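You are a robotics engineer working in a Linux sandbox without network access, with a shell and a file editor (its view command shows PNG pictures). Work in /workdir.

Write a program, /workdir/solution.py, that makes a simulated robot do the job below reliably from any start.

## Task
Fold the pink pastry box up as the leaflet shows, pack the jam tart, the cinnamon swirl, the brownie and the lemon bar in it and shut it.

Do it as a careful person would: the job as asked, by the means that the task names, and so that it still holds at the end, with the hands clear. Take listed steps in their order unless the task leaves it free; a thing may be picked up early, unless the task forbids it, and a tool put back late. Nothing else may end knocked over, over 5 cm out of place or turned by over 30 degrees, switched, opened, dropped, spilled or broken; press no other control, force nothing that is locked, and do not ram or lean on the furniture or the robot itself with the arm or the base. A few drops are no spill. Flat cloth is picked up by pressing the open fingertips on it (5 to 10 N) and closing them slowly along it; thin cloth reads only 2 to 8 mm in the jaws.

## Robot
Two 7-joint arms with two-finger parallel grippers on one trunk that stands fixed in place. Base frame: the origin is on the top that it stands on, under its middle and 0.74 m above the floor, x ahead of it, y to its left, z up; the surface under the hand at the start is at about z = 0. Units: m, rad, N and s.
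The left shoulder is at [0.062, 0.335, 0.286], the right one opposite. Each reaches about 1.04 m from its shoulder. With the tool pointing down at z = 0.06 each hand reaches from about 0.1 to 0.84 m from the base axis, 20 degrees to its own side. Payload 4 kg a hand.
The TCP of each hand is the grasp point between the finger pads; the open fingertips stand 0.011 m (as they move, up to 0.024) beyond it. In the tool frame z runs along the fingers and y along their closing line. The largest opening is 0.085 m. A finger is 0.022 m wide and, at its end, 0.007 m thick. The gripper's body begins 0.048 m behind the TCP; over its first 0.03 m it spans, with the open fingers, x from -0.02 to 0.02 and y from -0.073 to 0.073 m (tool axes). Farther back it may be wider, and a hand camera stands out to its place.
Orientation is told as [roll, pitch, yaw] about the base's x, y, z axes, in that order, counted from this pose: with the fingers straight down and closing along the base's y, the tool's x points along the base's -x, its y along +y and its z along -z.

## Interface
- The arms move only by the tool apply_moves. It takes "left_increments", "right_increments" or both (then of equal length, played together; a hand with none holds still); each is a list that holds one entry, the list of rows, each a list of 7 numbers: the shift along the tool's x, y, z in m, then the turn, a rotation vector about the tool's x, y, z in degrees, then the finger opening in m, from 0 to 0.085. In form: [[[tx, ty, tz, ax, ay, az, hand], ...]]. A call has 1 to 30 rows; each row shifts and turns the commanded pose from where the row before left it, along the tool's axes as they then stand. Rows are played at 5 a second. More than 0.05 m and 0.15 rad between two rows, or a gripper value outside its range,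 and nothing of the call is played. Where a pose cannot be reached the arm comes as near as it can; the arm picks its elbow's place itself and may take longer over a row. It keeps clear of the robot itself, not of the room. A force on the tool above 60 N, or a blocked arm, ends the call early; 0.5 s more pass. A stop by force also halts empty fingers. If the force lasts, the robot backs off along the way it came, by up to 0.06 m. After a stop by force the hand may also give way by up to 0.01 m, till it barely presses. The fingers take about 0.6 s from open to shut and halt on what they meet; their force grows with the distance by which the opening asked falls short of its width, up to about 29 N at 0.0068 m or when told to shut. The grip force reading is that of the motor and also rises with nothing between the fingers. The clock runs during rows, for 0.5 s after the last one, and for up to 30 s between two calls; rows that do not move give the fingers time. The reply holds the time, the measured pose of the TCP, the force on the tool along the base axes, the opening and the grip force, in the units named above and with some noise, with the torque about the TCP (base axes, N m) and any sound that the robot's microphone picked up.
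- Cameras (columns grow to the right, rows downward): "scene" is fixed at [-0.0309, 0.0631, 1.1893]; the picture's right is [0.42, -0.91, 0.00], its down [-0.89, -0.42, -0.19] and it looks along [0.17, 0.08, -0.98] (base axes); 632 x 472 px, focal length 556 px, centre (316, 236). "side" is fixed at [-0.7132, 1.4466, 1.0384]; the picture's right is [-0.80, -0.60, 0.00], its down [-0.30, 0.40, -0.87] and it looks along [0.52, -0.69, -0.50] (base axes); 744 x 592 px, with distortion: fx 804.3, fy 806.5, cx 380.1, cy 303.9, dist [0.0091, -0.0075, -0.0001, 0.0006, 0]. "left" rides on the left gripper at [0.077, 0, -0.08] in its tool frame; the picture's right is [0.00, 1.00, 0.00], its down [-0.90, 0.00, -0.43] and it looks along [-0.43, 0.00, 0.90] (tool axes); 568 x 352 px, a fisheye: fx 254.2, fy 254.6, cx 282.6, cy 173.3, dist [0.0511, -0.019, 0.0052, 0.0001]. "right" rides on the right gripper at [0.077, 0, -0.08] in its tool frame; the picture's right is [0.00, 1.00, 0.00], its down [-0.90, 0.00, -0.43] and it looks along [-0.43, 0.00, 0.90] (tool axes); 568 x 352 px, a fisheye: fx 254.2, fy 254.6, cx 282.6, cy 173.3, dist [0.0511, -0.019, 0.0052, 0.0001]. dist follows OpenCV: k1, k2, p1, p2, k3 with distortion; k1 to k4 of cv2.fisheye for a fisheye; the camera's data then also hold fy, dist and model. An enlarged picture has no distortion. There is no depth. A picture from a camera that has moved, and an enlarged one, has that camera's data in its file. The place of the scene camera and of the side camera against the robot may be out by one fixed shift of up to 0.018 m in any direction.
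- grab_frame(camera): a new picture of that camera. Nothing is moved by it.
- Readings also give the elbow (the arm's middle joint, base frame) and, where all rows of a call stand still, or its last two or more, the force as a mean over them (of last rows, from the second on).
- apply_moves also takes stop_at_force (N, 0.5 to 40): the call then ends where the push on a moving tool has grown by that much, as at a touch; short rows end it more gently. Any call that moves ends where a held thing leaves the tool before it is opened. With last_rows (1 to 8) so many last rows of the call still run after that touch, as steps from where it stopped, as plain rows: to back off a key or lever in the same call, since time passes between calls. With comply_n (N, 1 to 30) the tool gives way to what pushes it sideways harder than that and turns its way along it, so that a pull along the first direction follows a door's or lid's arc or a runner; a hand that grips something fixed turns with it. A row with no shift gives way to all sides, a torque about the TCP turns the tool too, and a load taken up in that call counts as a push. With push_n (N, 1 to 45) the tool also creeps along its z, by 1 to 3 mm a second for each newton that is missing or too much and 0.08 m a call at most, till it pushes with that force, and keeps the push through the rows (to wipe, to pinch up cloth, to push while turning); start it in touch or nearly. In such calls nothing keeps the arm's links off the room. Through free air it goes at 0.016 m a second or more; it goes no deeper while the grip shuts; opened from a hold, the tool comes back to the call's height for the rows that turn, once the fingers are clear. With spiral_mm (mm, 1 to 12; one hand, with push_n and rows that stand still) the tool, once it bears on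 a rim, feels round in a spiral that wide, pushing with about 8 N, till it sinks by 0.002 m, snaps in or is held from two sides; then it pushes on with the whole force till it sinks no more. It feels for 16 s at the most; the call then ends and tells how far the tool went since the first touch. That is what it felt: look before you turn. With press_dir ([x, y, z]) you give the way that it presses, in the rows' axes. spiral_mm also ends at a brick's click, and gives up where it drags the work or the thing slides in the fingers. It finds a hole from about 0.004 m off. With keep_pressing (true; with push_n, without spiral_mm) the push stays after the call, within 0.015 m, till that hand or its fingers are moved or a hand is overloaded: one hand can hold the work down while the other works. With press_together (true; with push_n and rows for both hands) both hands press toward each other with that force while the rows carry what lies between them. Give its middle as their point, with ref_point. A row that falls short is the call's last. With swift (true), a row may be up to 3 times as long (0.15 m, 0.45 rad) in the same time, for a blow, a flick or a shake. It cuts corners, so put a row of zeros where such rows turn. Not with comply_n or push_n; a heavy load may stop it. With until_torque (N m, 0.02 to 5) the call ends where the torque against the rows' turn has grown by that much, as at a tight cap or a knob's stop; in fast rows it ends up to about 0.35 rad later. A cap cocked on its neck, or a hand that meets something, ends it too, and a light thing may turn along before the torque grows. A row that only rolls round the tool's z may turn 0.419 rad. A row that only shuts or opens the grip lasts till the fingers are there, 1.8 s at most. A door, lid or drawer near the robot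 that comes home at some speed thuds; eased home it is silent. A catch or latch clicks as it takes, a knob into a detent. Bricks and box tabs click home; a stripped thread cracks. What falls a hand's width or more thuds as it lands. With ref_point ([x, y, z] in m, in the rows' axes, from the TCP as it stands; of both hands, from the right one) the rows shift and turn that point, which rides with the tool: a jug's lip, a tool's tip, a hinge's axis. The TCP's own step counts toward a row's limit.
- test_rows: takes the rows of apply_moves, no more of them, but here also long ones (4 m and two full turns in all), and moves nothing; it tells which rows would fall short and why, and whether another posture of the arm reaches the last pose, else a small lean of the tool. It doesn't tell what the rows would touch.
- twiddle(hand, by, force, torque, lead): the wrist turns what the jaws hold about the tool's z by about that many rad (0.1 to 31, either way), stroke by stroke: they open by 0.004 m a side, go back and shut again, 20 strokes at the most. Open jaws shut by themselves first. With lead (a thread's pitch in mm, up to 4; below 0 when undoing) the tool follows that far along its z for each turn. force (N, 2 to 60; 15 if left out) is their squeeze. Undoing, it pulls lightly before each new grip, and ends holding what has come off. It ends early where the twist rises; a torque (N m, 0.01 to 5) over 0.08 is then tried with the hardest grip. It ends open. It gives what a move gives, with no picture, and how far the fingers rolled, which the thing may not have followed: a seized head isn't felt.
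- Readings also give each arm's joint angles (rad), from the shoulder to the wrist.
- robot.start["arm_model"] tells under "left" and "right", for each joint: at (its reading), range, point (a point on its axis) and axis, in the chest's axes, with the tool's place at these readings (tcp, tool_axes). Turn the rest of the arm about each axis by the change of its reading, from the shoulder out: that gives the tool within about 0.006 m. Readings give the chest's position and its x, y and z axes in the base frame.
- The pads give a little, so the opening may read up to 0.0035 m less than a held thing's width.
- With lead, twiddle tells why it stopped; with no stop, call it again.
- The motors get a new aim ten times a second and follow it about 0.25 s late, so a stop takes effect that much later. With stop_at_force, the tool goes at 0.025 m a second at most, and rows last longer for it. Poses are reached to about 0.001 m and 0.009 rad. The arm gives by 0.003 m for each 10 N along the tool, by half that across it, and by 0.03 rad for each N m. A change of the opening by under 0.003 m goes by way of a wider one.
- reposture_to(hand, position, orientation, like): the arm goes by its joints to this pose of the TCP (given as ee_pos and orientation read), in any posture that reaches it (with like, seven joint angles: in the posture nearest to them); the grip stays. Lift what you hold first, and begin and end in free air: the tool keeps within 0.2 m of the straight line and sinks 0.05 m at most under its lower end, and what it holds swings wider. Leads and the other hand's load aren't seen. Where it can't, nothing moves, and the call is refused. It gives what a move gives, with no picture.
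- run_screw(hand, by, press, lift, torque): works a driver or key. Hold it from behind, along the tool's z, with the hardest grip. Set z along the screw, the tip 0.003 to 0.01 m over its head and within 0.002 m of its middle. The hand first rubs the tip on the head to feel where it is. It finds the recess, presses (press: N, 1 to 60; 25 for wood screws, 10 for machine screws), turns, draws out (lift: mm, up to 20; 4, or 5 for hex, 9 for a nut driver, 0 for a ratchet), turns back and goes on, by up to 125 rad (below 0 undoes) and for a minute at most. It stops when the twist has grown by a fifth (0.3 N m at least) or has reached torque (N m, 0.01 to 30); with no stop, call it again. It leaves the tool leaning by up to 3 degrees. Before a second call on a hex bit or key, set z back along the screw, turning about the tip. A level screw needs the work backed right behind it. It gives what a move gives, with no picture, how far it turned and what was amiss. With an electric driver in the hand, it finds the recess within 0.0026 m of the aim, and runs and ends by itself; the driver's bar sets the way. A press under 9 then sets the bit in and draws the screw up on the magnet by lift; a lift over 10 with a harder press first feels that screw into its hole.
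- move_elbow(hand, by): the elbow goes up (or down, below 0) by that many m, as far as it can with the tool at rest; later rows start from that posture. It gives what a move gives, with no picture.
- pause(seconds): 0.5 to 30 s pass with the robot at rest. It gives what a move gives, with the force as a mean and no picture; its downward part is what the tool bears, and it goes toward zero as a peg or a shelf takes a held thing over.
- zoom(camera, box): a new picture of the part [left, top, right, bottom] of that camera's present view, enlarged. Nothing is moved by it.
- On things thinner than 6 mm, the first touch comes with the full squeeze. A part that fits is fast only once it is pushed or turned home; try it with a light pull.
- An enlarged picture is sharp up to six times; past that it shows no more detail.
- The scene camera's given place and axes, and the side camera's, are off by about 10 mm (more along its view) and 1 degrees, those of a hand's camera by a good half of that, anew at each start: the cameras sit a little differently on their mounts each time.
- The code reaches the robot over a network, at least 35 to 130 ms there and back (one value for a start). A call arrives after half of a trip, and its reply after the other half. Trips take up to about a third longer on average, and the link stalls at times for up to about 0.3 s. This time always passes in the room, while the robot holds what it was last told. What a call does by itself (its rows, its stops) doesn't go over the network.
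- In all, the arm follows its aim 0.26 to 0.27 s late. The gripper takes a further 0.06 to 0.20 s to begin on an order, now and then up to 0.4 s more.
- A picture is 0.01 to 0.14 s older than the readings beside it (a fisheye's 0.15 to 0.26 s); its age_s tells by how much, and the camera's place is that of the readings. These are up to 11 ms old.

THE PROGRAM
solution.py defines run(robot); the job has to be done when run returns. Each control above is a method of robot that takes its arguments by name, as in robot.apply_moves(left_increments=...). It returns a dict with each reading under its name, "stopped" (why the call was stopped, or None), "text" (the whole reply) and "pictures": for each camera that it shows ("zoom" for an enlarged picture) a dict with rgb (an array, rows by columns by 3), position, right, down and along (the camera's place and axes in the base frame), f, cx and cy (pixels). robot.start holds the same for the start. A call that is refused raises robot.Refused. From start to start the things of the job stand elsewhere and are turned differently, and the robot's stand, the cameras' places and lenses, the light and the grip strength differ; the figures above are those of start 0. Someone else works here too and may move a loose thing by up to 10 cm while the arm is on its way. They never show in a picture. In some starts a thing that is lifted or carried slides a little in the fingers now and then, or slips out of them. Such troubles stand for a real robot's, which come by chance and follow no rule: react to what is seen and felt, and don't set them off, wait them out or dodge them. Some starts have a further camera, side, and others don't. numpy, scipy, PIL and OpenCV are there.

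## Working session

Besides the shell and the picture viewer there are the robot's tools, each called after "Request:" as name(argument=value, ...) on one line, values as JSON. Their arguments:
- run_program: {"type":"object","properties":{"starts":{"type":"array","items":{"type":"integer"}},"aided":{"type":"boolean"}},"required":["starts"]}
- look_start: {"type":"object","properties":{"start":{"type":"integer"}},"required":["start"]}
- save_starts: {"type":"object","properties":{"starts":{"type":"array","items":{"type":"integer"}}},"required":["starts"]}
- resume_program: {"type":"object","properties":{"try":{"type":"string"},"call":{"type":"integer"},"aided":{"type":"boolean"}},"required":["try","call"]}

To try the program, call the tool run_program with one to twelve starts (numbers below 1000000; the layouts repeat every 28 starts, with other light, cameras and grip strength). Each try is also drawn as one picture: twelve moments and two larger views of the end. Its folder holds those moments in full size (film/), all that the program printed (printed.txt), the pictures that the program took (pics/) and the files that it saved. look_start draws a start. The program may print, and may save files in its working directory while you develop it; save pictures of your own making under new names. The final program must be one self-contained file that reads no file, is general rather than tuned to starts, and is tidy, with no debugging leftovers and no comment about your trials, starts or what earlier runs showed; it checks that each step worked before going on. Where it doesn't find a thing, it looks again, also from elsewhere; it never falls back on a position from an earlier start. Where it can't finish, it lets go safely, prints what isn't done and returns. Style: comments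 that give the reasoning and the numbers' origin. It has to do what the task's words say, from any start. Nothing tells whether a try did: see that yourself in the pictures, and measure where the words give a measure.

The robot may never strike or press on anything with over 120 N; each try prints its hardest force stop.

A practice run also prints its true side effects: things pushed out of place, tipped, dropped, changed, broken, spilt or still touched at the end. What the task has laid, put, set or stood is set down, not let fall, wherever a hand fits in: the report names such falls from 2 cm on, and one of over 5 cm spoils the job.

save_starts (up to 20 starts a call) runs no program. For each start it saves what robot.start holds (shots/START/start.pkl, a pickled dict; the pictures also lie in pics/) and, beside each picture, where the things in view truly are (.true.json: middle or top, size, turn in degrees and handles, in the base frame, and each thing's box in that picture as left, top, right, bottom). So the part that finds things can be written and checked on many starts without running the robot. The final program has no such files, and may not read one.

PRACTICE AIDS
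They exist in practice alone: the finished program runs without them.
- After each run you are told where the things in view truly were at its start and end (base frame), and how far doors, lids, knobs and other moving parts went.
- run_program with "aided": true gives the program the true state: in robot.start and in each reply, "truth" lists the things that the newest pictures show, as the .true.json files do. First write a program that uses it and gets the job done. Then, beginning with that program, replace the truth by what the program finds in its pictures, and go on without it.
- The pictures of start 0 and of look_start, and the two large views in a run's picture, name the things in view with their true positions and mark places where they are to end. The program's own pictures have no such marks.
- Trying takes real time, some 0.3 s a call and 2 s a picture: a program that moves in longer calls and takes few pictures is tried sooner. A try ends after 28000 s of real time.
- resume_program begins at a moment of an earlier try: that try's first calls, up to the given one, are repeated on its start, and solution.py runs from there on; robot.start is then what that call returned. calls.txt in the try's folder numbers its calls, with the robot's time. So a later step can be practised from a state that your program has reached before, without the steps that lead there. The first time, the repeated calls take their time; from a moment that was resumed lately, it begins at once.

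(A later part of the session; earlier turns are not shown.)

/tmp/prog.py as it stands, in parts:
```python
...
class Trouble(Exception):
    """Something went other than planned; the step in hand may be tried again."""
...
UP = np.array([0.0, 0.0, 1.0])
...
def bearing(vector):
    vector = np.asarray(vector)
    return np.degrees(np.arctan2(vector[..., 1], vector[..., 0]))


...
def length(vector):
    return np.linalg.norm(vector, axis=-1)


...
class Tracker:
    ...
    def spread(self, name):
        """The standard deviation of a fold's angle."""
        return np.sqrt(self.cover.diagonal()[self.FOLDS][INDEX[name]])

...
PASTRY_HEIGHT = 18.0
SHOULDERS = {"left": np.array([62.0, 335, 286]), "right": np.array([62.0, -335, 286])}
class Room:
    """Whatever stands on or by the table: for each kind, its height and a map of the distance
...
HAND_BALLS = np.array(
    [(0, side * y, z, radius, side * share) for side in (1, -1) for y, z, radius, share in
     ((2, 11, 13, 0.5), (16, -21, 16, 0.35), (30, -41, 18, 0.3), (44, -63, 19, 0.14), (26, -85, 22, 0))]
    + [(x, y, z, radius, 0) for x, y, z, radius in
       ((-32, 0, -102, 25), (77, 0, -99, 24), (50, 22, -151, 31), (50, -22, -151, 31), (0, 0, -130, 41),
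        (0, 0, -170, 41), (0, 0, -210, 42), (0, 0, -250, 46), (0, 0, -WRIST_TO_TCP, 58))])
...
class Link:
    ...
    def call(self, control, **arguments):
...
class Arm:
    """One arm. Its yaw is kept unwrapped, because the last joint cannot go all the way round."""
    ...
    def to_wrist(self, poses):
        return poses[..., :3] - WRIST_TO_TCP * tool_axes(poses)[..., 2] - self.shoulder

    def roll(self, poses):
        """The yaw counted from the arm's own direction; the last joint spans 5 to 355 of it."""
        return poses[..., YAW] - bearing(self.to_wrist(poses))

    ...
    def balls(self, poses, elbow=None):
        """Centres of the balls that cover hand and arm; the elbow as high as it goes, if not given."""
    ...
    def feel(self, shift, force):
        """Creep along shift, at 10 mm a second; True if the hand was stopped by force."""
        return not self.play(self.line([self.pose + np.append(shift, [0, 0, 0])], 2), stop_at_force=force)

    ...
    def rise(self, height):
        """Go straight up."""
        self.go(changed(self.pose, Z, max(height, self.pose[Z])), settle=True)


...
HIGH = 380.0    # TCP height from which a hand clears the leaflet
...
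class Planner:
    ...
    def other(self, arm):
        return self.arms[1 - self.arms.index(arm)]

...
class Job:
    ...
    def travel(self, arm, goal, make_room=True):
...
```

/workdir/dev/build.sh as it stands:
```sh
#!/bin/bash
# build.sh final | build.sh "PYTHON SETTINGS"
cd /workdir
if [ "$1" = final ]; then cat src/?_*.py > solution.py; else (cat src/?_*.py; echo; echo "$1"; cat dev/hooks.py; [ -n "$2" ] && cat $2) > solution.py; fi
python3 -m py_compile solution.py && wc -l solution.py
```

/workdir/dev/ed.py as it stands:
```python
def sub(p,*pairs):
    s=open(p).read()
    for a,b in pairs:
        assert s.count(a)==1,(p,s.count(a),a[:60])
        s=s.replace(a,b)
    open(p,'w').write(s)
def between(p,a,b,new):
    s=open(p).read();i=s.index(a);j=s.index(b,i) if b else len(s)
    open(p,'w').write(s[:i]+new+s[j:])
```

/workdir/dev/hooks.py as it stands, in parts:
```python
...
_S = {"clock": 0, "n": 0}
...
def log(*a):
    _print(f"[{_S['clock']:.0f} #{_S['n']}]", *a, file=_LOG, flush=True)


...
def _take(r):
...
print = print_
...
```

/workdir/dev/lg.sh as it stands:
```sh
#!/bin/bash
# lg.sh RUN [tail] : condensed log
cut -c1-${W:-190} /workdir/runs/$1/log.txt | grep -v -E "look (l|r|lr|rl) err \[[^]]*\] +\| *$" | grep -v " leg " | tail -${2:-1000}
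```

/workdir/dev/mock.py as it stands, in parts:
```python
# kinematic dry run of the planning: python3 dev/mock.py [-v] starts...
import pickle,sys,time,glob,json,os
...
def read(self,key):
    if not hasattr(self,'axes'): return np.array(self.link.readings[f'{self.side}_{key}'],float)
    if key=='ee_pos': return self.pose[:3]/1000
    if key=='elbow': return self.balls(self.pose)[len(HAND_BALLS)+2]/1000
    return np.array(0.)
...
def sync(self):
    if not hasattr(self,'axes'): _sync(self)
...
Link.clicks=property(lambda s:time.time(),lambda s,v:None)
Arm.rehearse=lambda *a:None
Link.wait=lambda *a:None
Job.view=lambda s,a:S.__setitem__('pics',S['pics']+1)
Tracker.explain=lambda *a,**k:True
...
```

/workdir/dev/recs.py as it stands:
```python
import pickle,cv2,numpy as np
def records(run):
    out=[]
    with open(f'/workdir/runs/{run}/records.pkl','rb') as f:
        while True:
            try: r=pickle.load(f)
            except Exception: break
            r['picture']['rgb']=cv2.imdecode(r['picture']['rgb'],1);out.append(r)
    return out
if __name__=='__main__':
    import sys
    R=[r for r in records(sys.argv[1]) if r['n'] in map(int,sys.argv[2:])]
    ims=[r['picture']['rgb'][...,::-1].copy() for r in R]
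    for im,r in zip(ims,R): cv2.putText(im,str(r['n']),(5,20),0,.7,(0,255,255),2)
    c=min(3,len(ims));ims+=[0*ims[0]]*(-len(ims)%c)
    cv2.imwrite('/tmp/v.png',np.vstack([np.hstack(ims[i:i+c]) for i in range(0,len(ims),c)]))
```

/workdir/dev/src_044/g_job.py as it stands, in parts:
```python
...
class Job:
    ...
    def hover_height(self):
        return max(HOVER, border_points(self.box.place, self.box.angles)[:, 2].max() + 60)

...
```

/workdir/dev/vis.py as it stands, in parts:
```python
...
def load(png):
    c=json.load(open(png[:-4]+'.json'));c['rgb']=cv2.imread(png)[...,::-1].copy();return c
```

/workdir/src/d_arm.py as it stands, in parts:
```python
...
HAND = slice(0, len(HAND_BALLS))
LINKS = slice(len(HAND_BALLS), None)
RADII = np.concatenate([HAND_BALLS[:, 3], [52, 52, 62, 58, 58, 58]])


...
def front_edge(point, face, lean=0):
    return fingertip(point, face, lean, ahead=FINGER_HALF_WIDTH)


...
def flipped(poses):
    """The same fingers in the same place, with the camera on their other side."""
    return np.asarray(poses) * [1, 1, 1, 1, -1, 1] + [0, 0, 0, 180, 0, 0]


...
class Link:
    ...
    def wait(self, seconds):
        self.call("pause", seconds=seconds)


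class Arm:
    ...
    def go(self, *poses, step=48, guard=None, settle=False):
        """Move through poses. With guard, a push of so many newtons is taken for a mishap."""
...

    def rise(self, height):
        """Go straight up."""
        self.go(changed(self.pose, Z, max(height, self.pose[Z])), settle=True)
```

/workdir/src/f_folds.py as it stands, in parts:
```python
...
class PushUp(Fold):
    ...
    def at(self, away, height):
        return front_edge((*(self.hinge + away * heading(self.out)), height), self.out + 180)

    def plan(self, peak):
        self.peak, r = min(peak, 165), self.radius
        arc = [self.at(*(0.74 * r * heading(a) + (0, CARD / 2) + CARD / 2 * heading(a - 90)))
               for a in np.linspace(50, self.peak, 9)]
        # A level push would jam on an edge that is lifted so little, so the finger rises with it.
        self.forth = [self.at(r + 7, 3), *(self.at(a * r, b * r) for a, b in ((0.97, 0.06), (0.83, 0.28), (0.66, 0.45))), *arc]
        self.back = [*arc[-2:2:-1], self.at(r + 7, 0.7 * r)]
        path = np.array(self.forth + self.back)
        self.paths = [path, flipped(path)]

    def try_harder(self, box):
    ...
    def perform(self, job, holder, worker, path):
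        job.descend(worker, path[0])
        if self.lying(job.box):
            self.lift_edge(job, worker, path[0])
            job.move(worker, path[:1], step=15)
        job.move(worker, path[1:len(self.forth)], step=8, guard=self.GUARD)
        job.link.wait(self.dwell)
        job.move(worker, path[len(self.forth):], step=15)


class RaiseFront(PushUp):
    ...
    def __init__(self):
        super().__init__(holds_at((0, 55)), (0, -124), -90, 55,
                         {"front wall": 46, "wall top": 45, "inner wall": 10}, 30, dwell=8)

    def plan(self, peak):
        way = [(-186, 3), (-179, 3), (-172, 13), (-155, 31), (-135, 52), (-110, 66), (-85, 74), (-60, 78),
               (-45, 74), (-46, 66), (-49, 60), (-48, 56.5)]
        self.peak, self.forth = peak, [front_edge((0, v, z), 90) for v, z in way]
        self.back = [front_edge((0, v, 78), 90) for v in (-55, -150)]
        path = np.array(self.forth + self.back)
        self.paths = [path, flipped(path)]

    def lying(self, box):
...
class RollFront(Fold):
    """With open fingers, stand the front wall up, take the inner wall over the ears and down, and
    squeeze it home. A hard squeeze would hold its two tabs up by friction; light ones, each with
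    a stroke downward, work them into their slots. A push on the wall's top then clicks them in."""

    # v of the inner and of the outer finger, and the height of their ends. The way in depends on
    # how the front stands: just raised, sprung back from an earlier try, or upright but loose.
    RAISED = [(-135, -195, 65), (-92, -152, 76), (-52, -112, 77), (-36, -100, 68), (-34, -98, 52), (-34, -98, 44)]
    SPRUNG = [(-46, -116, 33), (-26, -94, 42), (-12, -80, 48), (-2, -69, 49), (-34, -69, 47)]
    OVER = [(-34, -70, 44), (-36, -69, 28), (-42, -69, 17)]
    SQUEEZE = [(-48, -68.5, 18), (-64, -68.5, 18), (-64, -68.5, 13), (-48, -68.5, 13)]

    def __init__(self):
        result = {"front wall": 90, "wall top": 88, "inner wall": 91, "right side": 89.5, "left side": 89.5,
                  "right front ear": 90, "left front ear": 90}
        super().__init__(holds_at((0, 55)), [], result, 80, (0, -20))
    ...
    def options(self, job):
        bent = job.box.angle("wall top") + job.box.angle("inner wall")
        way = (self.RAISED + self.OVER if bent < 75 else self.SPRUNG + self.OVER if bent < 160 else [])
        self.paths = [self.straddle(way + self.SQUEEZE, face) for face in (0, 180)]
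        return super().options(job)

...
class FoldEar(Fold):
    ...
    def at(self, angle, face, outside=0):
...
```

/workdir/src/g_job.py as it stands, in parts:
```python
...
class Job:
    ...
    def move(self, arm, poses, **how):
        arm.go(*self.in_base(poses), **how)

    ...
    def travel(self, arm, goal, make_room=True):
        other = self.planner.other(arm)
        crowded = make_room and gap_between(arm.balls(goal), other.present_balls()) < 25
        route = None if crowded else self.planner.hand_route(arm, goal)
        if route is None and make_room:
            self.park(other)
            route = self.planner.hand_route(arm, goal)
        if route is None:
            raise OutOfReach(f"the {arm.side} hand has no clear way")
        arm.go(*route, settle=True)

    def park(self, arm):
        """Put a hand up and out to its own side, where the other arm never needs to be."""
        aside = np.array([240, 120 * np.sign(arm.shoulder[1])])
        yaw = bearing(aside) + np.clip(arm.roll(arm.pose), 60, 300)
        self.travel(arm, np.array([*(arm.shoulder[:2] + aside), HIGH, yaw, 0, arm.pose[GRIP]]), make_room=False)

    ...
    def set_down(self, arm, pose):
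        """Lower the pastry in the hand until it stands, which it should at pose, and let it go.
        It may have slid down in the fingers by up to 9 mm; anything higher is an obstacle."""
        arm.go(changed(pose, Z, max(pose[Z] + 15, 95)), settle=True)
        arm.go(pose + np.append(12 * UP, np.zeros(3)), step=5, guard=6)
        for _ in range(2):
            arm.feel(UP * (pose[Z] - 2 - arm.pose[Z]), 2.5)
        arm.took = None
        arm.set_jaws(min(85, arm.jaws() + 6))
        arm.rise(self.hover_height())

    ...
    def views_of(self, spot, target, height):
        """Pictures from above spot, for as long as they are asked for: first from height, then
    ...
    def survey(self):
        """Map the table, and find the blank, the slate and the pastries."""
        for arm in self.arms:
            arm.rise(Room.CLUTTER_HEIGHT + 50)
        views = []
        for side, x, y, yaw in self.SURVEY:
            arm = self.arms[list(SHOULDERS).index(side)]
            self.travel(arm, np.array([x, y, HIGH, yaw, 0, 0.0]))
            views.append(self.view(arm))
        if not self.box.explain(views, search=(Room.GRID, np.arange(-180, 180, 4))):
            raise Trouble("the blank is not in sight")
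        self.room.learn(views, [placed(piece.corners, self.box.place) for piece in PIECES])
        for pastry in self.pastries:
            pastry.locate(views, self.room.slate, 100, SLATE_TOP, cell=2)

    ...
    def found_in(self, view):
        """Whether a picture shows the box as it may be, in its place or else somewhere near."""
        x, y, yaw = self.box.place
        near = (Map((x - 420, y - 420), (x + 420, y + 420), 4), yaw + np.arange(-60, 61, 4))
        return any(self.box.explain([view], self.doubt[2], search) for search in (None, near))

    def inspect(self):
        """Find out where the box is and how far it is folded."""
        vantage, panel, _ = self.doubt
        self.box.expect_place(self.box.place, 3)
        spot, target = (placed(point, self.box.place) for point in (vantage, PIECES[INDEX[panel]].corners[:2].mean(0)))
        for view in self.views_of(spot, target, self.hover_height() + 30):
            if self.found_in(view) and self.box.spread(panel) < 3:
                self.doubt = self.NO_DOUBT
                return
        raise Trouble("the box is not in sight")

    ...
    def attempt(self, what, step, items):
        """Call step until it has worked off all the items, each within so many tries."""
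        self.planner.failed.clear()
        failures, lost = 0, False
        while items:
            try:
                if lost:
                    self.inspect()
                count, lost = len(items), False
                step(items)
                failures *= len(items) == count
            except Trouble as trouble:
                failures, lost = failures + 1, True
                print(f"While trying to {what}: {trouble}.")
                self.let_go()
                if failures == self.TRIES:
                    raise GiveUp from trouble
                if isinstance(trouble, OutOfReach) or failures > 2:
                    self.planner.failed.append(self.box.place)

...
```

```bash
cd /workdir; cat > dev/post.py <<'EOF'
# posture drift: python3 dev/post.py RUNGLOB [a b]
exec(open('/workdir/dev/lib.py').read())
import os
def joints(run):
    with open(f'{run}/joints.pkl','rb') as f:
        while True:
            try: yield pickle.load(f)
            except EOFError: return
for run in sorted(glob.glob('/workdir/runs/'+sys.argv[1])):
    if not os.path.exists(run+'/joints.pkl'): continue
    worst={};last={}
    for n,r in joints(run):
        for side in SHOULDERS:
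            a=Arm.__new__(Arm);a.shoulder=SHOULDERS[side];o=np.degrees(r[side+'_orientation'])
            pose=np.array([*1000*np.array(r[side+'_ee_pos']),o[2],-o[1],0]);e=1000*np.array(r[side+'_elbow'])
            ideal=a.balls(pose)[len(HAND_BALLS)+2];q=np.degrees(r[side+'_joint angles']).round().astype(int)
            d=length(e-ideal)
            if len(sys.argv)>2 and int(sys.argv[2])<=n<=int(sys.argv[3]) and last.get(side)!=q.tolist(): print(n,side[0],pose[:5].round(),q,(e-ideal).round())
            last[side]=q.tolist()
            worst.setdefault(side,[]).append((d,n,q))
    print(run[14:],*[f"{s[0]} med {np.median([x[0] for x in w]):.0f} p95 {np.percentile([x[0] for x in w],95):.0f} max {max(w,key=lambda x:x[0])[0]:.0f} #{max(w,key=lambda x:x[0])[1]} q1 {min(x[2][0] for x in w)}..{max(x[2][0] for x in w)} q2min {min(x[2][1] for x in w)} |" for s,w in worst.items()])
EOF
python3 dev/post.py '04[57]*'; python3 dev/post.py 047_start47 226 235
```

```text
045_start13 l med 29 p95 215 max 228 #115 q1 -132..93 q2min -48 | r med 37 p95 65 max 73 #139 q1 -33..44 q2min -13 |
045_start19 l med 9 p95 85 max 89 #54 q1 -31..43 q2min -6 | r med 16 p95 66 max 66 #11 q1 -11..48 q2min -14 |
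045_start2 l med 70 p95 170 max 224 #117 q1 -30..98 q2min -12 | r med 128 p95 237 max 258 #246 q1 -101..5 q2min -16 |
045_start4 l med 27 p95 294 max 303 #359 q1 -48..69 q2min -9 | r med 46 p95 157 max 216 #141 q1 -22..101 q2min -28 |
045_start7 l med 11 p95 60 max 60 #1 q1 10..25 q2min -2 | r med 48 p95 366 max 366 #11 q1 45..135 q2min -47 |
045_start8 l med 40 p95 152 max 216 #126 q1 -44..71 q2min -13 | r med 70 p95 306 max 344 #12 q1 -86..175 q2min -68 |
047_start30 l med 12 p95 185 max 213 #102 q1 -38..103 q2min -8 | r med 118 p95 219 max 236 #81 q1 -101..6 q2min -18 |
047_start32 l med 16 p95 136 max 147 #93 q1 -5..64 q2min -8 | r med 33 p95 96 max 228 #131 q1 -27..101 q2min -15 |
047_start35 l med 30 p95 138 max 184 #505 q1 -46..92 q2min -11 | r med 119 p95 320 max 349 #10 q1 -148..25 q2min -65 |
047_start36 l med 37 p95 163 max 249 #117 q1 -24..98 q2min -9 | r med 168 p95 267 max 338 #6 q1 -129..-52 q2min -62 |
047_start41 l med 45 p95 181 max 239 #187 q1 -22..99 q2min -8 | r med 11 p95 37 max 54 #1 q1 -15..52 q2min -13 |
047_start47 l med 41 p95 406 max 429 #245 q1 16..176 q2min -79 | r med 48 p95 144 max 230 #93 q1 -34..103 q2min -23 |
227 r [225.  54.  51. -74.   0.] [ 41  43 -38 110  40  41   3] [120. -47. -30.]
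228 r [224.  54. 151. -74.   0.] [ 34  34 -48 104  30  56  11] [122. -40. -30.]
229 l [ 361.  108.  144. -119.   12.] [ 55  24  38 116 -34  52 -57] [-31. -76.  -9.]
229 r [224.  54. 151. -74.   0.] [ 34  34 -48 104  30  56  10] [123. -38. -30.]
230 l [ 360.  108.  144. -119.   12.] [ 55  25  38 116 -34  52 -57] [-31. -76.  -9.]
230 r [ 230.   -2.  179. -140.   -0.] [ 37  21 -33 111  14  52 -37] [ 61. -28.  -6.]
232 l [300. 456. 378. -65.  -0.] [  56  -21   59  100   18   91 -114] [-35. 143. -24.]
233 r [359.  25. 150. 151.  12.] [ 31  34 -17  93  -2  57 -74] [ 35. -36.  -4.]
234 l [296. 228. 180.  78.   0.] [144 -61  65 131  52  88   1] [ 273.  211. -210.]
235 l [309. 208. 152.  60.  -0.] [151 -67  68 131  59  91  13] [ 276.  208. -248.]
047_start47 l med 41 p95 406 max 429 #245 q1 16..176 q2min -79 | r med 48 p95 144 max 230 #93 q1 -34..103 q2min -23 |
```

```bash
cd /workdir; cat > dev/p1.py <<'EOF'

def run(robot):
    _take(robot.start)
    job = Job(robot); _S["job"] = job
    def show(tag, arm, r=None):
        e = 1000 * arm.read("elbow") - arm.balls(arm.pose)[len(HAND_BALLS) + 2]
        log(tag, arm.side[0], arm.pose[:4].round(), (1000 * arm.read("ee_pos") - arm.pose[:3]), np.degrees(arm.read("joint angles")).round(), e.round(), "" if r is None else r["text"].split("\n")[0][:150] + " // " + str(r["stopped"]))
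    def up(arm, by=0.4):
        try:
            r = job.link.call("move_elbow", hand=arm.side, by=by); show("  up", arm, r)
            if not _S.get("t"): _S["t"] = 1; log(r["text"][:900])
        except Trouble as t: log("  refused", t)
    def repo(arm):
        s = 1 if arm.side == "right" else -1
        like = np.radians([s * bearing(arm.to_wrist(arm.pose)), 10, 0, 100, 0, 70, s * (arm.roll(arm.pose) - 180)])
        try:
            r = job.link.call("reposture_to", hand=arm.side, position=arm.read("ee_pos").tolist(), orientation=arm.read("orientation").tolist(), like=like.tolist()); show("  repo", arm, r)
        except Trouble as t: log("  refused", t)
    try:
        for arm in job.arms:
            arm.rise(320); show("start", arm); up(arm)
        r, l = job.arms[1], job.arms[0]
        for arm, p in [(r, (280, -330, 380, 70)), (l, (260, 110, 380, 10)), (r, (400, -230, 380, 180)), (l, (300, 455, 380, -65)), (l, (296, 228, 180, 78)), (l, (360, 100, 150, -100)), (r, (300, -455, 380, 100)), (r, (296, -228, 180, -78))]:
            job.travel(arm, np.array([*p, 0, 0.0])); show("go", arm); up(arm)
            if p[0] in (280, 300): repo(arm)
    except Exception:
        log(_tb.format_exc())
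EOF
dev/build.sh "TRIES=3" dev/p1.py
```

```text
2119 solution.py
```

Request:
run_program(starts=[36], aided=true)

```text
start 36: the program ran to its end; ended at 43 s after 17 calls; force stops 0; side effects: none; picture: runs/048_start36/film.png
truly, at the start (base frame, m): pink pastry box middle [0.385, 0.121, 0.001], turned -154.0 degrees; jam tart middle [0.235, -0.275, 0.017], turned 27.0 degrees; pink pastry box inside top [0.385, 0.12, 0.002], turned -154.0 degrees; cinnamon swirl middle [0.309, -0.234, 0.017], turned 67.0 degrees; brownie middle [0.195, -0.19, 0.017], turned 35.0 degrees; lemon bar middle [0.268, -0.151, 0.017], turned -53.0 degrees; pink pastry box back wall middle [0.426, 0.036, 0.001], turned to -0.0 degrees (shut 90.0, open 0.0); pink pastry box left side middle [0.482, 0.168, 0.001], turned to -0.0 degrees (shut 90.0, open 0.0); pink pastry box left back ear middle [0.522, 0.084, 0.001], turned to 0.0 degrees (shut 90.0, open 0.0); pink pastry box lid middle [0.465, -0.045, 0.001], turned to 0.0 degrees (shut 90.0, open 0.0); serving slate middle [0.251, -0.213, 0.004], turned 27.0 degrees; pink pastry box front wall middle [0.344, 0.206, 0.001], turned to -0.0 degrees (shut 90.0, open 0.0); pink pastry box left lid wing middle [0.555, -0.006, 0.001], turned to 0.0 degrees (shut 90.0, open 0.0); pink pastry box left front ear middle [0.441, 0.253, 0.001], turned to -0.0 degrees (shut 90.0, open 0.0); pink pastry box lid flap middle [0.502, -0.123, 0.001], turned to 0.0 degrees (shut 90.0, open 0.0); pink pastry box right side middle [0.287, 0.075, 0.001], turned to -0.0 degrees (shut 90.0, open 0.0)
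truly, at the end (base frame, m): pink pastry box middle [0.385, 0.121, 0.001], turned -154.0 degrees; jam tart middle [0.235, -0.275, 0.017], turned 27.0 degrees; pink pastry box inside top [0.385, 0.12, 0.002], turned -154.0 degrees; cinnamon swirl middle [0.309, -0.234, 0.017], turned 67.0 degrees; brownie middle [0.195, -0.19, 0.017], turned 35.0 degrees; lemon bar middle [0.268, -0.151, 0.017], turned -53.0 degrees; pastry box leaflet middle [0.389, 0.587, 0.133], turned -86.0 degrees; pink pastry box inner wall middle [0.319, 0.259, 0.001], turned to -0.0 degrees (shut 90.0, open 0.0); pink pastry box wall top middle [0.331, 0.233, 0.001], turned to -0.0 degrees (shut 90.0, open 0.0); serving slate middle [0.251, -0.213, 0.004], turned 27.0 degrees
truly, parts that move: pink pastry box back wall turns from 90 (shut) to 0 (open) degrees: -0 at the start, -0 to -0 on the way, -0 at the end; pink pastry box left side turns from 90 (shut) to 0 (open) degrees: -0 at the start, -0 to -0 on the way, -0 at the end; pink pastry box left back ear turns from 90 (shut) to 0 (open) degrees: 0 at the start, 0 to 0 on the way, 0 at the end; pink pastry box lid turns from 90 (shut) to 0 (open) degrees: 0 at the start, 0 to 0 on the way, 0 at the end; pink pastry box front wall turns from 90 (shut) to 0 (open) degrees: -0 at the start, -0 to -0 on the way, -0 at the end; pink pastry box left lid wing turns from 90 (shut) to 0 (open) degrees: 0 at the start, 0 to 0 on the way, 0 at the end; pink pastry box left front ear turns from 90 (shut) to 0 (open) degrees: -0 at the start, -0 to -0 on the way, -0 at the end; pink pastry box lid flap turns from 90 (shut) to 0 (open) degrees: 0 at the start, 0 to 0 on the way, 0 at the end
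```

```bash
cd /workdir; cut -c1-250 runs/048_start36/log.txt
```

```text
[1 #1] start l [448. 101. 321.   0.] [0. 0. 0.] [  8.  23. -34.  79.  13.  82. 138.] [39. 53. -6.] 
[3 #2]    TXT left hand out of reach, approached as far as the arm can: row 1
[3 #2]   up l [448. 101. 321.   0.] [ 0.2 -0.1  0. ] [ 18.  21. -19.  79.   7.  81. 144.] [21. 30. -2.] clock: 2.6 // None
[3 #2] clock: 2.6
left_ee_pos: [0.4487, 0.101, 0.3207]
left_orientation: [0.0, 0.0, 0.0]
left_force: [0.8, -0.4, -0.3]
left_ft_torque: [0.03, -0.01, -0.01]
left_gripper_width: 0.0853
left_gripper_force: 0.1
left_joint angles: [0.311, 0.363, -0.326, 1.386, 0.115, 1.41, 2.508]
left_elbow: [0.2048, 0.291, 0.6802]
left hand out of reach, approached as far as the arm can: row 1
right_ee_pos: [0.4342, -0.3266, 0.27]
right_orientation: [0.0, 0.0, -0.001]
right_force: [0.2, 0.0, -0.3]
right_ft_torque: [-0.04, -0.03, 0.0]
right_gripper_width: 0.0851
right_gripper_force: 0.1
right_joint angles: [-0.909, 0.745, -1.634, 1.731, 0.747, 1.494, 2.323]
right_elbow: [0.2245, -0.5616, 0.5959]
chest position: [-0.0002, 0.0, 0.2857]
chest axes: [[1.0, 0.0, 0.0], [0.0, 1.0, 0.0], [0.0, 0.0, 1.0]]
[4 #3] start r [ 435. -326.  321.  360.] [0. 0. 0.] [-52.  40. -96.  92.  39.  92. 136.] [  84. -213.  -89.] 
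[7 #4]    TXT right hand out of reach, approached as far as the arm can: row 1
[7 #4]   up r [ 435. -326.  321.  360.] [ 0.1  0.  -0.1] [-29.  12. -37.  93.   8.  78. 171.] [  3. -46.  -5.] clock: 6.9 // None
[17 #6] go r [ 280. -329.  380.   70.] [0. 0. 0.] [-43. -15. -30. 103.  -7.  90. -96.] [ 9. 78. -4.] 
[18 #7]    TXT right hand out of reach, approached as far as the arm can: row 1
[18 #7]   up r [ 280. -329.  380.   70.] [ 0.   0.  -0.1] [-43. -15. -30. 103.  -7.  90. -96.] [ 9. 78. -4.] clock: 17.9 // None
[20 #8]   repo r [ 280. -329.  380.   70.] [-0.1  0.5 -0.1] [ -11.  -13.   -8.  104.   -2.   89. -107.] [ 3. 18.  0.] clock: 20.1 // None
[22 #9] go l [260. 112. 380.  10.] [0. 0. 0.] [ 22.  -2. -24.  95.  -1.  87. 124.] [-6. -6.  0.] 
[23 #10]    TXT left hand out of reach, approached as far as the arm can: row 1
[23 #10]   up l [260. 112. 380.  10.] [ 0.3 -0.1  0. ] [ 22.  -2. -24.  95.  -1.  87. 124.] [-6. -6. -1.] clock: 23.0 // None
[27 #11] go r [ 400. -230.  379.  180.] [0. 0. 0.] [  4.   6. -14.  87.   2.  87. -18.] [  2. -11.  -2.] 
[28 #12]    TXT right hand out of reach, approached as far as the arm can: row 1
[28 #12]   up r [ 400. -230.  379.  180.] [-0.1 -0.1  0.1] [  4.   6. -14.  87.   2.  87. -18.] [  2. -11.  -2.] clock: 27.8 // None
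[37 #14] go l [300. 453. 381. 295.] [0. 0. 0.] [-34.  -6.  -6.  98.  -1.  88. -87.] [ 4. -2.  0.] 
[38 #15]    TXT left hand out of reach, approached as far as the arm can: row 1
[38 #15]   up l [300. 453. 381. 295.] [ 0.  -0.1  0. ] [-34.  -6.  -6.  98.  -1.  88. -87.] [ 1. -3. -3.] clock: 38.3 // None
[40 #16]   repo l [300. 453. 381. 295.] [ 0.  -0.3  0. ] [-29.  -6.  -1.  99.  -0.  88. -87.] [1. 0. 2.] clock: 39.5 // None
[43 #17] Traceback (most recent call last):
  File "solution.py", line 2116, in run
    job.travel(arm, np.array([*p, 0, 0.0])); show("go", arm); up(arm)
    ~~~~~~~~~~^^^^^^^^^^^^^^^^^^^^^^^^^^^^^
  File "solution.py", line 1554, in travel
    raise OutOfReach(f"the {arm.side} hand has no clear way")
<run_path>.OutOfReach: the left hand has no clear way
```

```bash
cd /workdir; cat > /tmp/e.py <<'EOF'
exec(open('dev/ed.py').read())
sub('src/d_arm.py',
("LINKS = slice(len(HAND_BALLS), None)\n","LINKS = slice(len(HAND_BALLS), None)\nELBOW = len(HAND_BALLS) + 2\n"),
('''    def rise(self, height):
''','''    def straighten(self, roomy):
        """The plans count on a high elbow, but the robot lets it drift sideways until a joint meets
        its end. With the upper arm upright, the first and third joints also get wound against each
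        other. Only a move by the joints undoes that, and it needs room, as it may swing the hand."""
        if self.balls(self.pose)[ELBOW, Z] - 1000 * self.read("elbow")[Z] > 12:
            self.link.call("move_elbow", hand=self.side, by=0.4)
        if roomy and abs(np.degrees(self.read("joint angles")[2])) > 20:
            sense = 1 if self.side == "right" else -1
            like = [sense * bearing(self.to_wrist(self.pose)), 10, 0, 100, 0, 70, sense * (self.roll(self.pose) - 180)]
            with contextlib.suppress(Trouble):
                self.link.call("reposture_to", hand=self.side, position=self.read("ee_pos").tolist(),
                               orientation=self.read("orientation").tolist(), like=np.radians(like).tolist())
        self.sync()

    def rise(self, height):
'''))
sub('src/g_job.py',
("""        arm.go(*route, settle=True)
""","""        arm.go(*route, settle=True)
        arm.straighten(roomy=goal[Z] >= HIGH and arm.took is None)
"""),
("""            arm.rise(Room.CLUTTER_HEIGHT + 50)
""","""            arm.rise(Room.CLUTTER_HEIGHT + 50)
            arm.straighten(roomy=False)
"""),
("""        for view in self.views_of(spot, target, self.hover_height() + 30):
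            if self.found_in(view) and self.box.spread(panel) < 3:
""","""        for count, view in enumerate(self.views_of(spot, target, self.hover_height() + 30)):
            if self.found_in(view) and (count or self.box.spread(panel) < 4):
"""),
("""                if lost:
                    self.inspect()
""","""                if cramped:
                    for arm in self.arms:
                        self.park(arm)
                if lost:
                    self.inspect()
"""),
("failures, lost = 0, False","failures, lost, cramped = 0, False, False"),
("count, lost = len(items), False","count, lost, cramped = len(items), False, False"),
("failures, lost = failures + 1, True","failures, lost, cramped = failures + 1, True, isinstance(trouble, OutOfReach)"),
("if isinstance(trouble, OutOfReach) or failures > 2:","if failures > (1 if cramped else 2):"),
)
sub('src/f_folds.py',
("""        self.forth = [self.at(r + 7, 3), *(self.at(a * r, b * r) for a, b in ((0.97, 0.06), (0.83, 0.28), (0.66, 0.45))), *arc]
        self.back = [*arc[-2:2:-1], self.at(r + 7, 0.7 * r)]
        path = np.array(self.forth + self.back)
        self.paths = [path, flipped(path)]
""","""        ramp_up = [self.at(a * r, b * r) for a, b in ((0.97, 0.06), (0.83, 0.28), (0.66, 0.45))]
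        self.set_strokes([self.at(r + 7, 3), *ramp_up, *arc], [*arc[-2:2:-1], self.at(r + 7, 0.7 * r)])

    def set_strokes(self, *strokes):
        \"\"\"The worker's path, in runs of poses; it dwells between them, for the crease to set.\"\"\"
        path = np.vstack(strokes)
        self.paths, self.dwells = [path, flipped(path)], np.cumsum([len(stroke) for stroke in strokes[:-1]])
"""),
("""        job.move(worker, path[1:len(self.forth)], step=8, guard=self.GUARD)
        job.link.wait(self.dwell)
        job.move(worker, path[len(self.forth):], step=15)
""","""        *strokes, retreat = np.split(path, self.dwells)
        for stroke in strokes:
            job.move(worker, stroke, step=8, guard=self.GUARD)
            job.link.wait(self.dwell)
        job.move(worker, retreat, step=15)
"""),
("""path ends with the finger's flat end on the wall's top, which bends that crease alone.\"\"\"""",
"""first stroke ends with the finger's flat end on the wall's top, which bends that crease alone.
    The second stands the wall itself up, so that the inner wall will clear the ears.\"\"\""""),
("""{"front wall": 46, "wall top": 45, "inner wall": 10}, 30, dwell=8)""","""{"front wall": 50, "wall top": 52, "inner wall": 8}, 40)"""),
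("""        way = [(-186, 3), (-179, 3), (-172, 13), (-155, 31), (-135, 52), (-110, 66), (-85, 74), (-60, 78),
               (-45, 74), (-46, 66), (-49, 60), (-48, 56.5)]
        self.peak, self.forth = peak, [front_edge((0, v, z), 90) for v, z in way]
        self.back = [front_edge((0, v, 78), 90) for v in (-55, -150)]
        path = np.array(self.forth + self.back)
        self.paths = [path, flipped(path)]
""","""        first = [(-186, 3), (-179, 3), (-172, 13), (-155, 31), (-135, 52), (-110, 66), (-85, 74), (-60, 78),
                 (-45, 74), (-46, 66), (-49, 60), (-48, 56.5)]
        second = [(-55, 78), (-140, 78), (-140, 22), (-112, 22), (-88, 34), (-67, 38)]
        self.peak = peak
        self.set_strokes(*([front_edge((0, v, z), 90) for v, z in way] for way in (first, second, [(-135, 38)])))
"""),
("(-52, -112, 77), (-36, -100, 68), (-34, -98, 52), (-34, -98, 44)]","(-56, -116, 77), (-42, -108, 68), (-38, -104, 54), (-34, -98, 44)]"),
("if bent < 75 else","if bent < 80 else"),
)
sub('dev/mock.py',("Arm.rehearse=lambda *a:None\n","Arm.rehearse=lambda *a:None\nArm.straighten=lambda *a,**k:None\n"))
EOF
python3 /tmp/e.py; dev/build.sh "TRIES=3"; (timeout 550 python3 dev/mock.py 0 1 3 2>&1 | cut -c1-220 | uniq > /tmp/m1 &  timeout 550 python3 dev/mock.py 5 10 11 2>&1 | cut -c1-220 | uniq > /tmp/m2; wait); cat /tmp/m1 /tmp/m2; dev/lg.sh 047_start35 | awk '/wings real/{f=1} f' | cut -c1-150
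```

```text
2117 solution.py
--- 0 The box is folded, packed and shut.
    {'rows': 2902, 'calls': 337, 'pics': 98, 'moves': 9} 49s []
--- 1 The box is folded, packed and shut.
    {'rows': 3039, 'calls': 362, 'pics': 105, 'moves': 12} 73s []
--- 3 The box is folded, packed and shut.
    {'rows': 2762, 'calls': 315, 'pics': 93, 'moves': 6} 42s []
--- 5 The box is folded, packed and shut.
    {'rows': 2749, 'calls': 318, 'pics': 93, 'moves': 6} 47s []
--- 10 The box is folded, packed and shut.
    {'rows': 2914, 'calls': 339, 'pics': 99, 'moves': 9} 53s []
--- 11 The box is folded, packed and shut.
    {'rows': 2716, 'calls': 317, 'pics': 94, 'moves': 6} 42s []
[771 #348] == fold the lid's wings real 1207
[771 #348] choose right wing r [180.   0.] hold [-55. 185.  90.  12.] [228.   -0.9 -61.6] -> stay (0.2s)
[836 #376]   INSPECT l err [-1.2  1.9  0.3] | T=88 Rbe=82 Lbe=83 B=14 Fl=38 | 
[836 #376] choose left wing l [360.   0.] hold [ 47. 190. 180.  12.] [228.1  -0.  -61.7] -> stay (0.0s)
[900 #405]   INSPECT r err [0.3 0.7 0.4] | T=88 Rbe=82 Lbe=83 B=14 Lw=87 Fl=38 | 
[900 #405] == fold the lid's flap real 1412
[900 #405] choose flap l [270.   0.] hold [ -3.5 136.5  45.   12. ] [228.8  -2.  -61.6] -> stay (0.0s)
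[945 #424]   INSPECT r err [0.6 0.5 0.7] | T=88 Rbe=82 Lbe=83 B=14 Lw=87 Fl=65 | 
[945 #424] == pack the pastries real 1504
[945 #424] choose take [ 379.  -189.    39.1   84.     0.    40. ] l [165.   0.] hold None [228.8  -2.3 -61.3] -> stay (0.0s)
[954 #427]   locate brownie True err [0. 0. 1.] true [ 378. -190.  -97.] 0.017 0
[977 #441]   locate brownie True err [-1.   2.8 -2. ] true [197.  27. -76.] 0.011 0
[977 #441] choose take [ 359.  -271.    39.8  174.     0.    34. ] r [-15.   0.] hold None [225.2  -1.1 -61.3] -> stay (0.0s)
[982 #443]   locate lemon bar True err [-1.  0. -1.] true [ 359. -271.  175.] 0.017 0
[1003 #453] PRINT While trying to pack the pastries: the right hand met something.
[1032 #467]   locate lemon bar True err [ 0. -1. -1.] true [ 361. -267.  175.] 0.017 0
[1032 #467] choose take [ 361.  -268.    39.8  174.     0.    34. ] r [-15.   0.] hold None [225.3  -2.8 -61.3] -> stay (0.0s)
[1036 #469]   locate lemon bar True err [-1.  0. -1.] true [ 361. -267.  175.] 0.017 0
[1059 #483]   locate lemon bar True err [ 0.1 -2.1  1. ] true [222. -22. -76.] 0.011 0
[1059 #483] choose take [ 271.  -245.    37.6    0.     0.    50. ] l [100.   0.] hold None [225.   -2.8 -61.2] -> stay (0.0s)
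[1072 #486]   locate cinnamon swirl True err [-1.  2.  0.] true [ 270. -246.  -65.] 0.017 0
[1092 #500]   locate cinnamon swirl True err [0.3 1.6 0. ] true [245.  37. -25.] 0.011 0
[1092 #500] choose take [ 287.  -163.    37.5    0.     0.    51. ] l [223.   0.] hold None [224.6  -1.7 -61.2] -> stay (0.0s)
[1094 #502]   locate jam tart True err [2. 1. 0.] true [ 288. -164. -105.] 0.017 0
[1118 #516]   locate jam tart True err [-2.3  1.1  0. ] true [270. -18.  57.] 0.011 0
[1118 #516] == shut the lid real 1752
[1118 #516] choose lid l [-90.  12.] hold [ -0.  -77.7  90.   12. ] [225.   -2.  -61.3] -> [ 205.    98.  -101.3] (3.1s)
[1137 #523]    MOVED jam tart [268. -16.  11.] -> [228.  60.  11.] 17.0 0
[1137 #523]    MOVED cinnamon swirl [244.  39.  11.] -> [245. 118.  11.] -66.0 0
[1137 #523]    MOVED brownie [196.  29.  11.] -> [201. 141.  11.] -117.0 0
[1137 #523]    MOVED lemon bar [221. -21.  11.] -> [188.  87.  11.] -117.0 0
[1140 #526] choose lid l [-90.  12.] hold [ -0.  -77.7  90.   12. ] [ 203.4   99.7 -101. ] -> stay (0.0s)
[1150 #530]   look lr err [ 0.3 -0.6  0.1]  | Fl-4
[1206 #554]   INSPECT l err [-1.7 -1.7 -0.3] | T=88 L=93 Lw=88 Fl=87 | Lbe-8
[1206 #554] PRINT The box is folded, packed and shut.
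[1210 #556] END real 1887
[1210 #556] T=88 L=93 Lw=88 Fl=87 {'brownie': ([-41.0, -11.0, 11.0], 0), 'lemon bar': ([16.0, -13.0, 11.0], 0), 'cinnamon swirl': ([-25.0, 36.0, 11.0]
```

View /workdir/runs/047_start35/film.png

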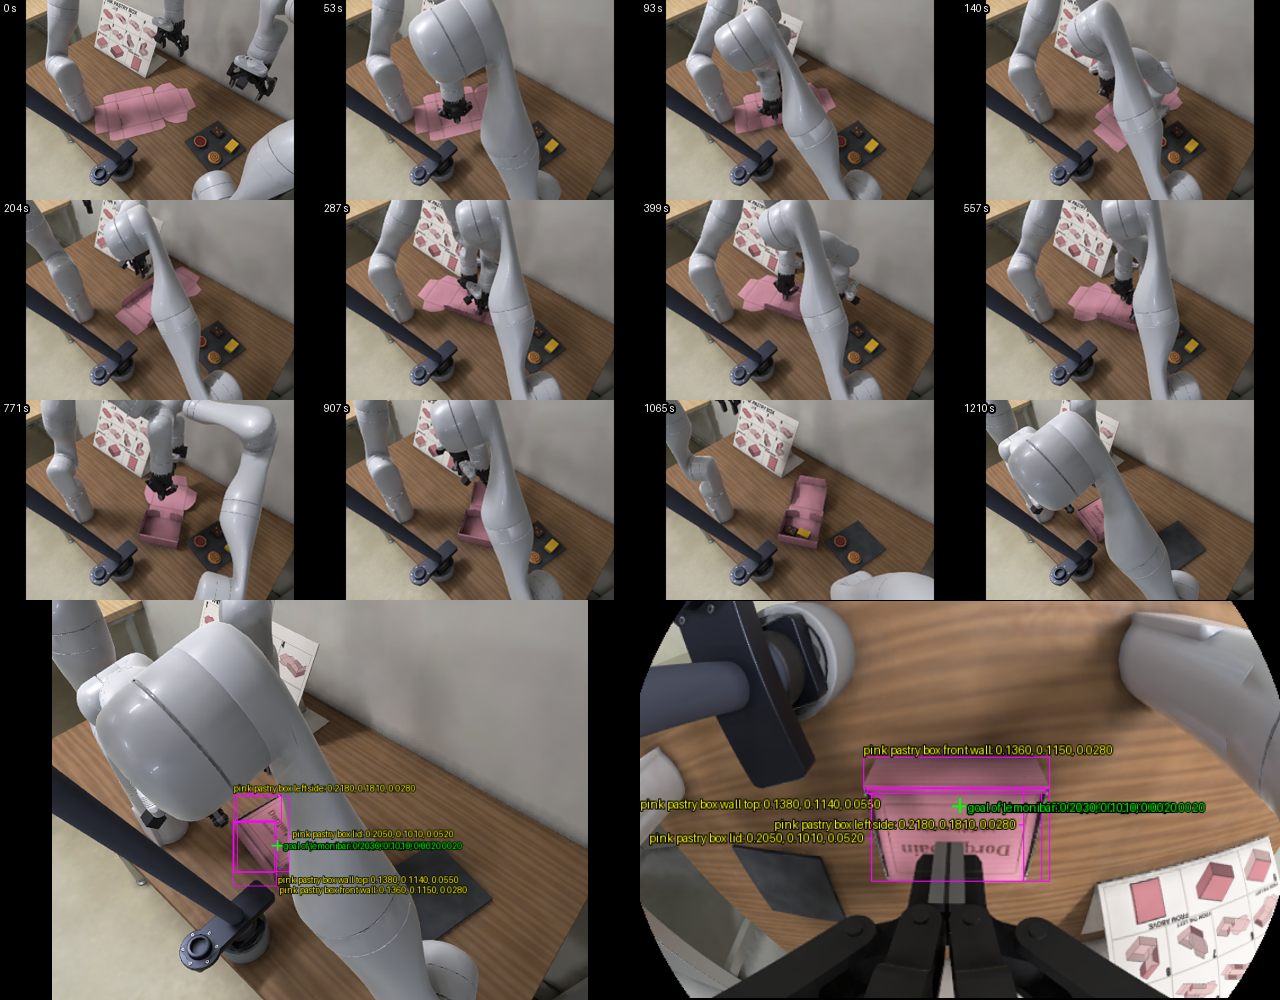

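```bash
cd /workdir; cat > dev/vb.sh <<'EOF'
#!/bin/bash
awk -v a=$2 -v b=$3 '{n=substr($1,2)+0} n>=a&&n<=b' /workdir/runs/$1/verbose.txt | sed -E 's/ \|.*//; s/ +/ /g; s/\[ /[/g' | ( [ -n "$4" ] && sed -E "s/ ($4)=-?[0-9]+//g" || cat ) | cut -c1-150
EOF
chmod +x dev/vb.sh; dev/vb.sh 047_start35 448 456 '[A-Za-z]+'; dev/vb.sh 047_start35 476 481 '[A-Za-z]+'
```

```text
#448 991 rise r [297.4 -10.2 129.7] F [-0.5 0.7 0.3] g 33.1/8 
#449 994 travel l [-362.3 287.9 358.1] F [-0.3 0.1 0.4] g 46.3/0 
#450 999 travel r [13.6 -14.2 127.4] F [1.2 -0.8 0.6] g 33.1/7 
#452 1000 set_down r [13.5 -13.9 73.5] F [0.7 -0.4 -0.5] g 33.1/7 
#453 1003 set_down r [13.9 -14.6 25.3] F [0.6 -0.1 -0.9] g 33.1/9 STOP
#454 1005 rise r [12.2 -14.3 129.6] F [-0.1 0.3 -0.6] g 33.1/9 
#455 1009 travel r [300.3 -13.8 130.3] F [-0.2 0.2 -0.6] g 33.1/10 
#456 1010 set_down r [296.6 -10.8 70.6] F [0.4 -0.3 0. ] g 33.1/10 
#477 1051 set_down r [14.1 -16.6 71.8] F [0.1 -0.4 0.2] g 33.1/7 
#478 1054 set_down r [19.1 -13.2 24.4] F [-0.5 0.6 0.4] g 33.1/7 
#479 1056 set_down r [18.1 -13. 10. ] F [-1.6 0.2 -0.6] g 33.1/7 
#480 1057 set_down r [18. -12.9 10.3] F [-0.7 0.3 -1. ] g 33.1/8 
#481 1058 set_down r [18. -12.9 11. ] F [-0.9 0.3 -0.7] g 39.7/0 
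```

```bash
cd /workdir; cat > /tmp/e.py <<'EOF'
exec(open('dev/ed.py').read())
sub('src/g_job.py',
("""        arm.go(pose + np.append(12 * UP, np.zeros(3)), step=5, guard=6)
        for _ in range(2):
            arm.feel(UP * (pose[Z] - 2 - arm.pose[Z]), 2.5)
""","""        arm.go(pose + np.append((PASTRY_HEIGHT + 6) * UP, np.zeros(3)), step=5, guard=8)
        for _ in range(4):
            if arm.pose[Z] > pose[Z] + 1:
                arm.feel(UP * (pose[Z] - 2 - arm.pose[Z]), 2.5)
        if arm.pose[Z] > pose[Z] + 10:
            raise Trouble("the pastry has landed on something")
"""))
EOF
python3 /tmp/e.py; dev/build.sh "TRIES=3"
```

```text
2120 solution.py
```

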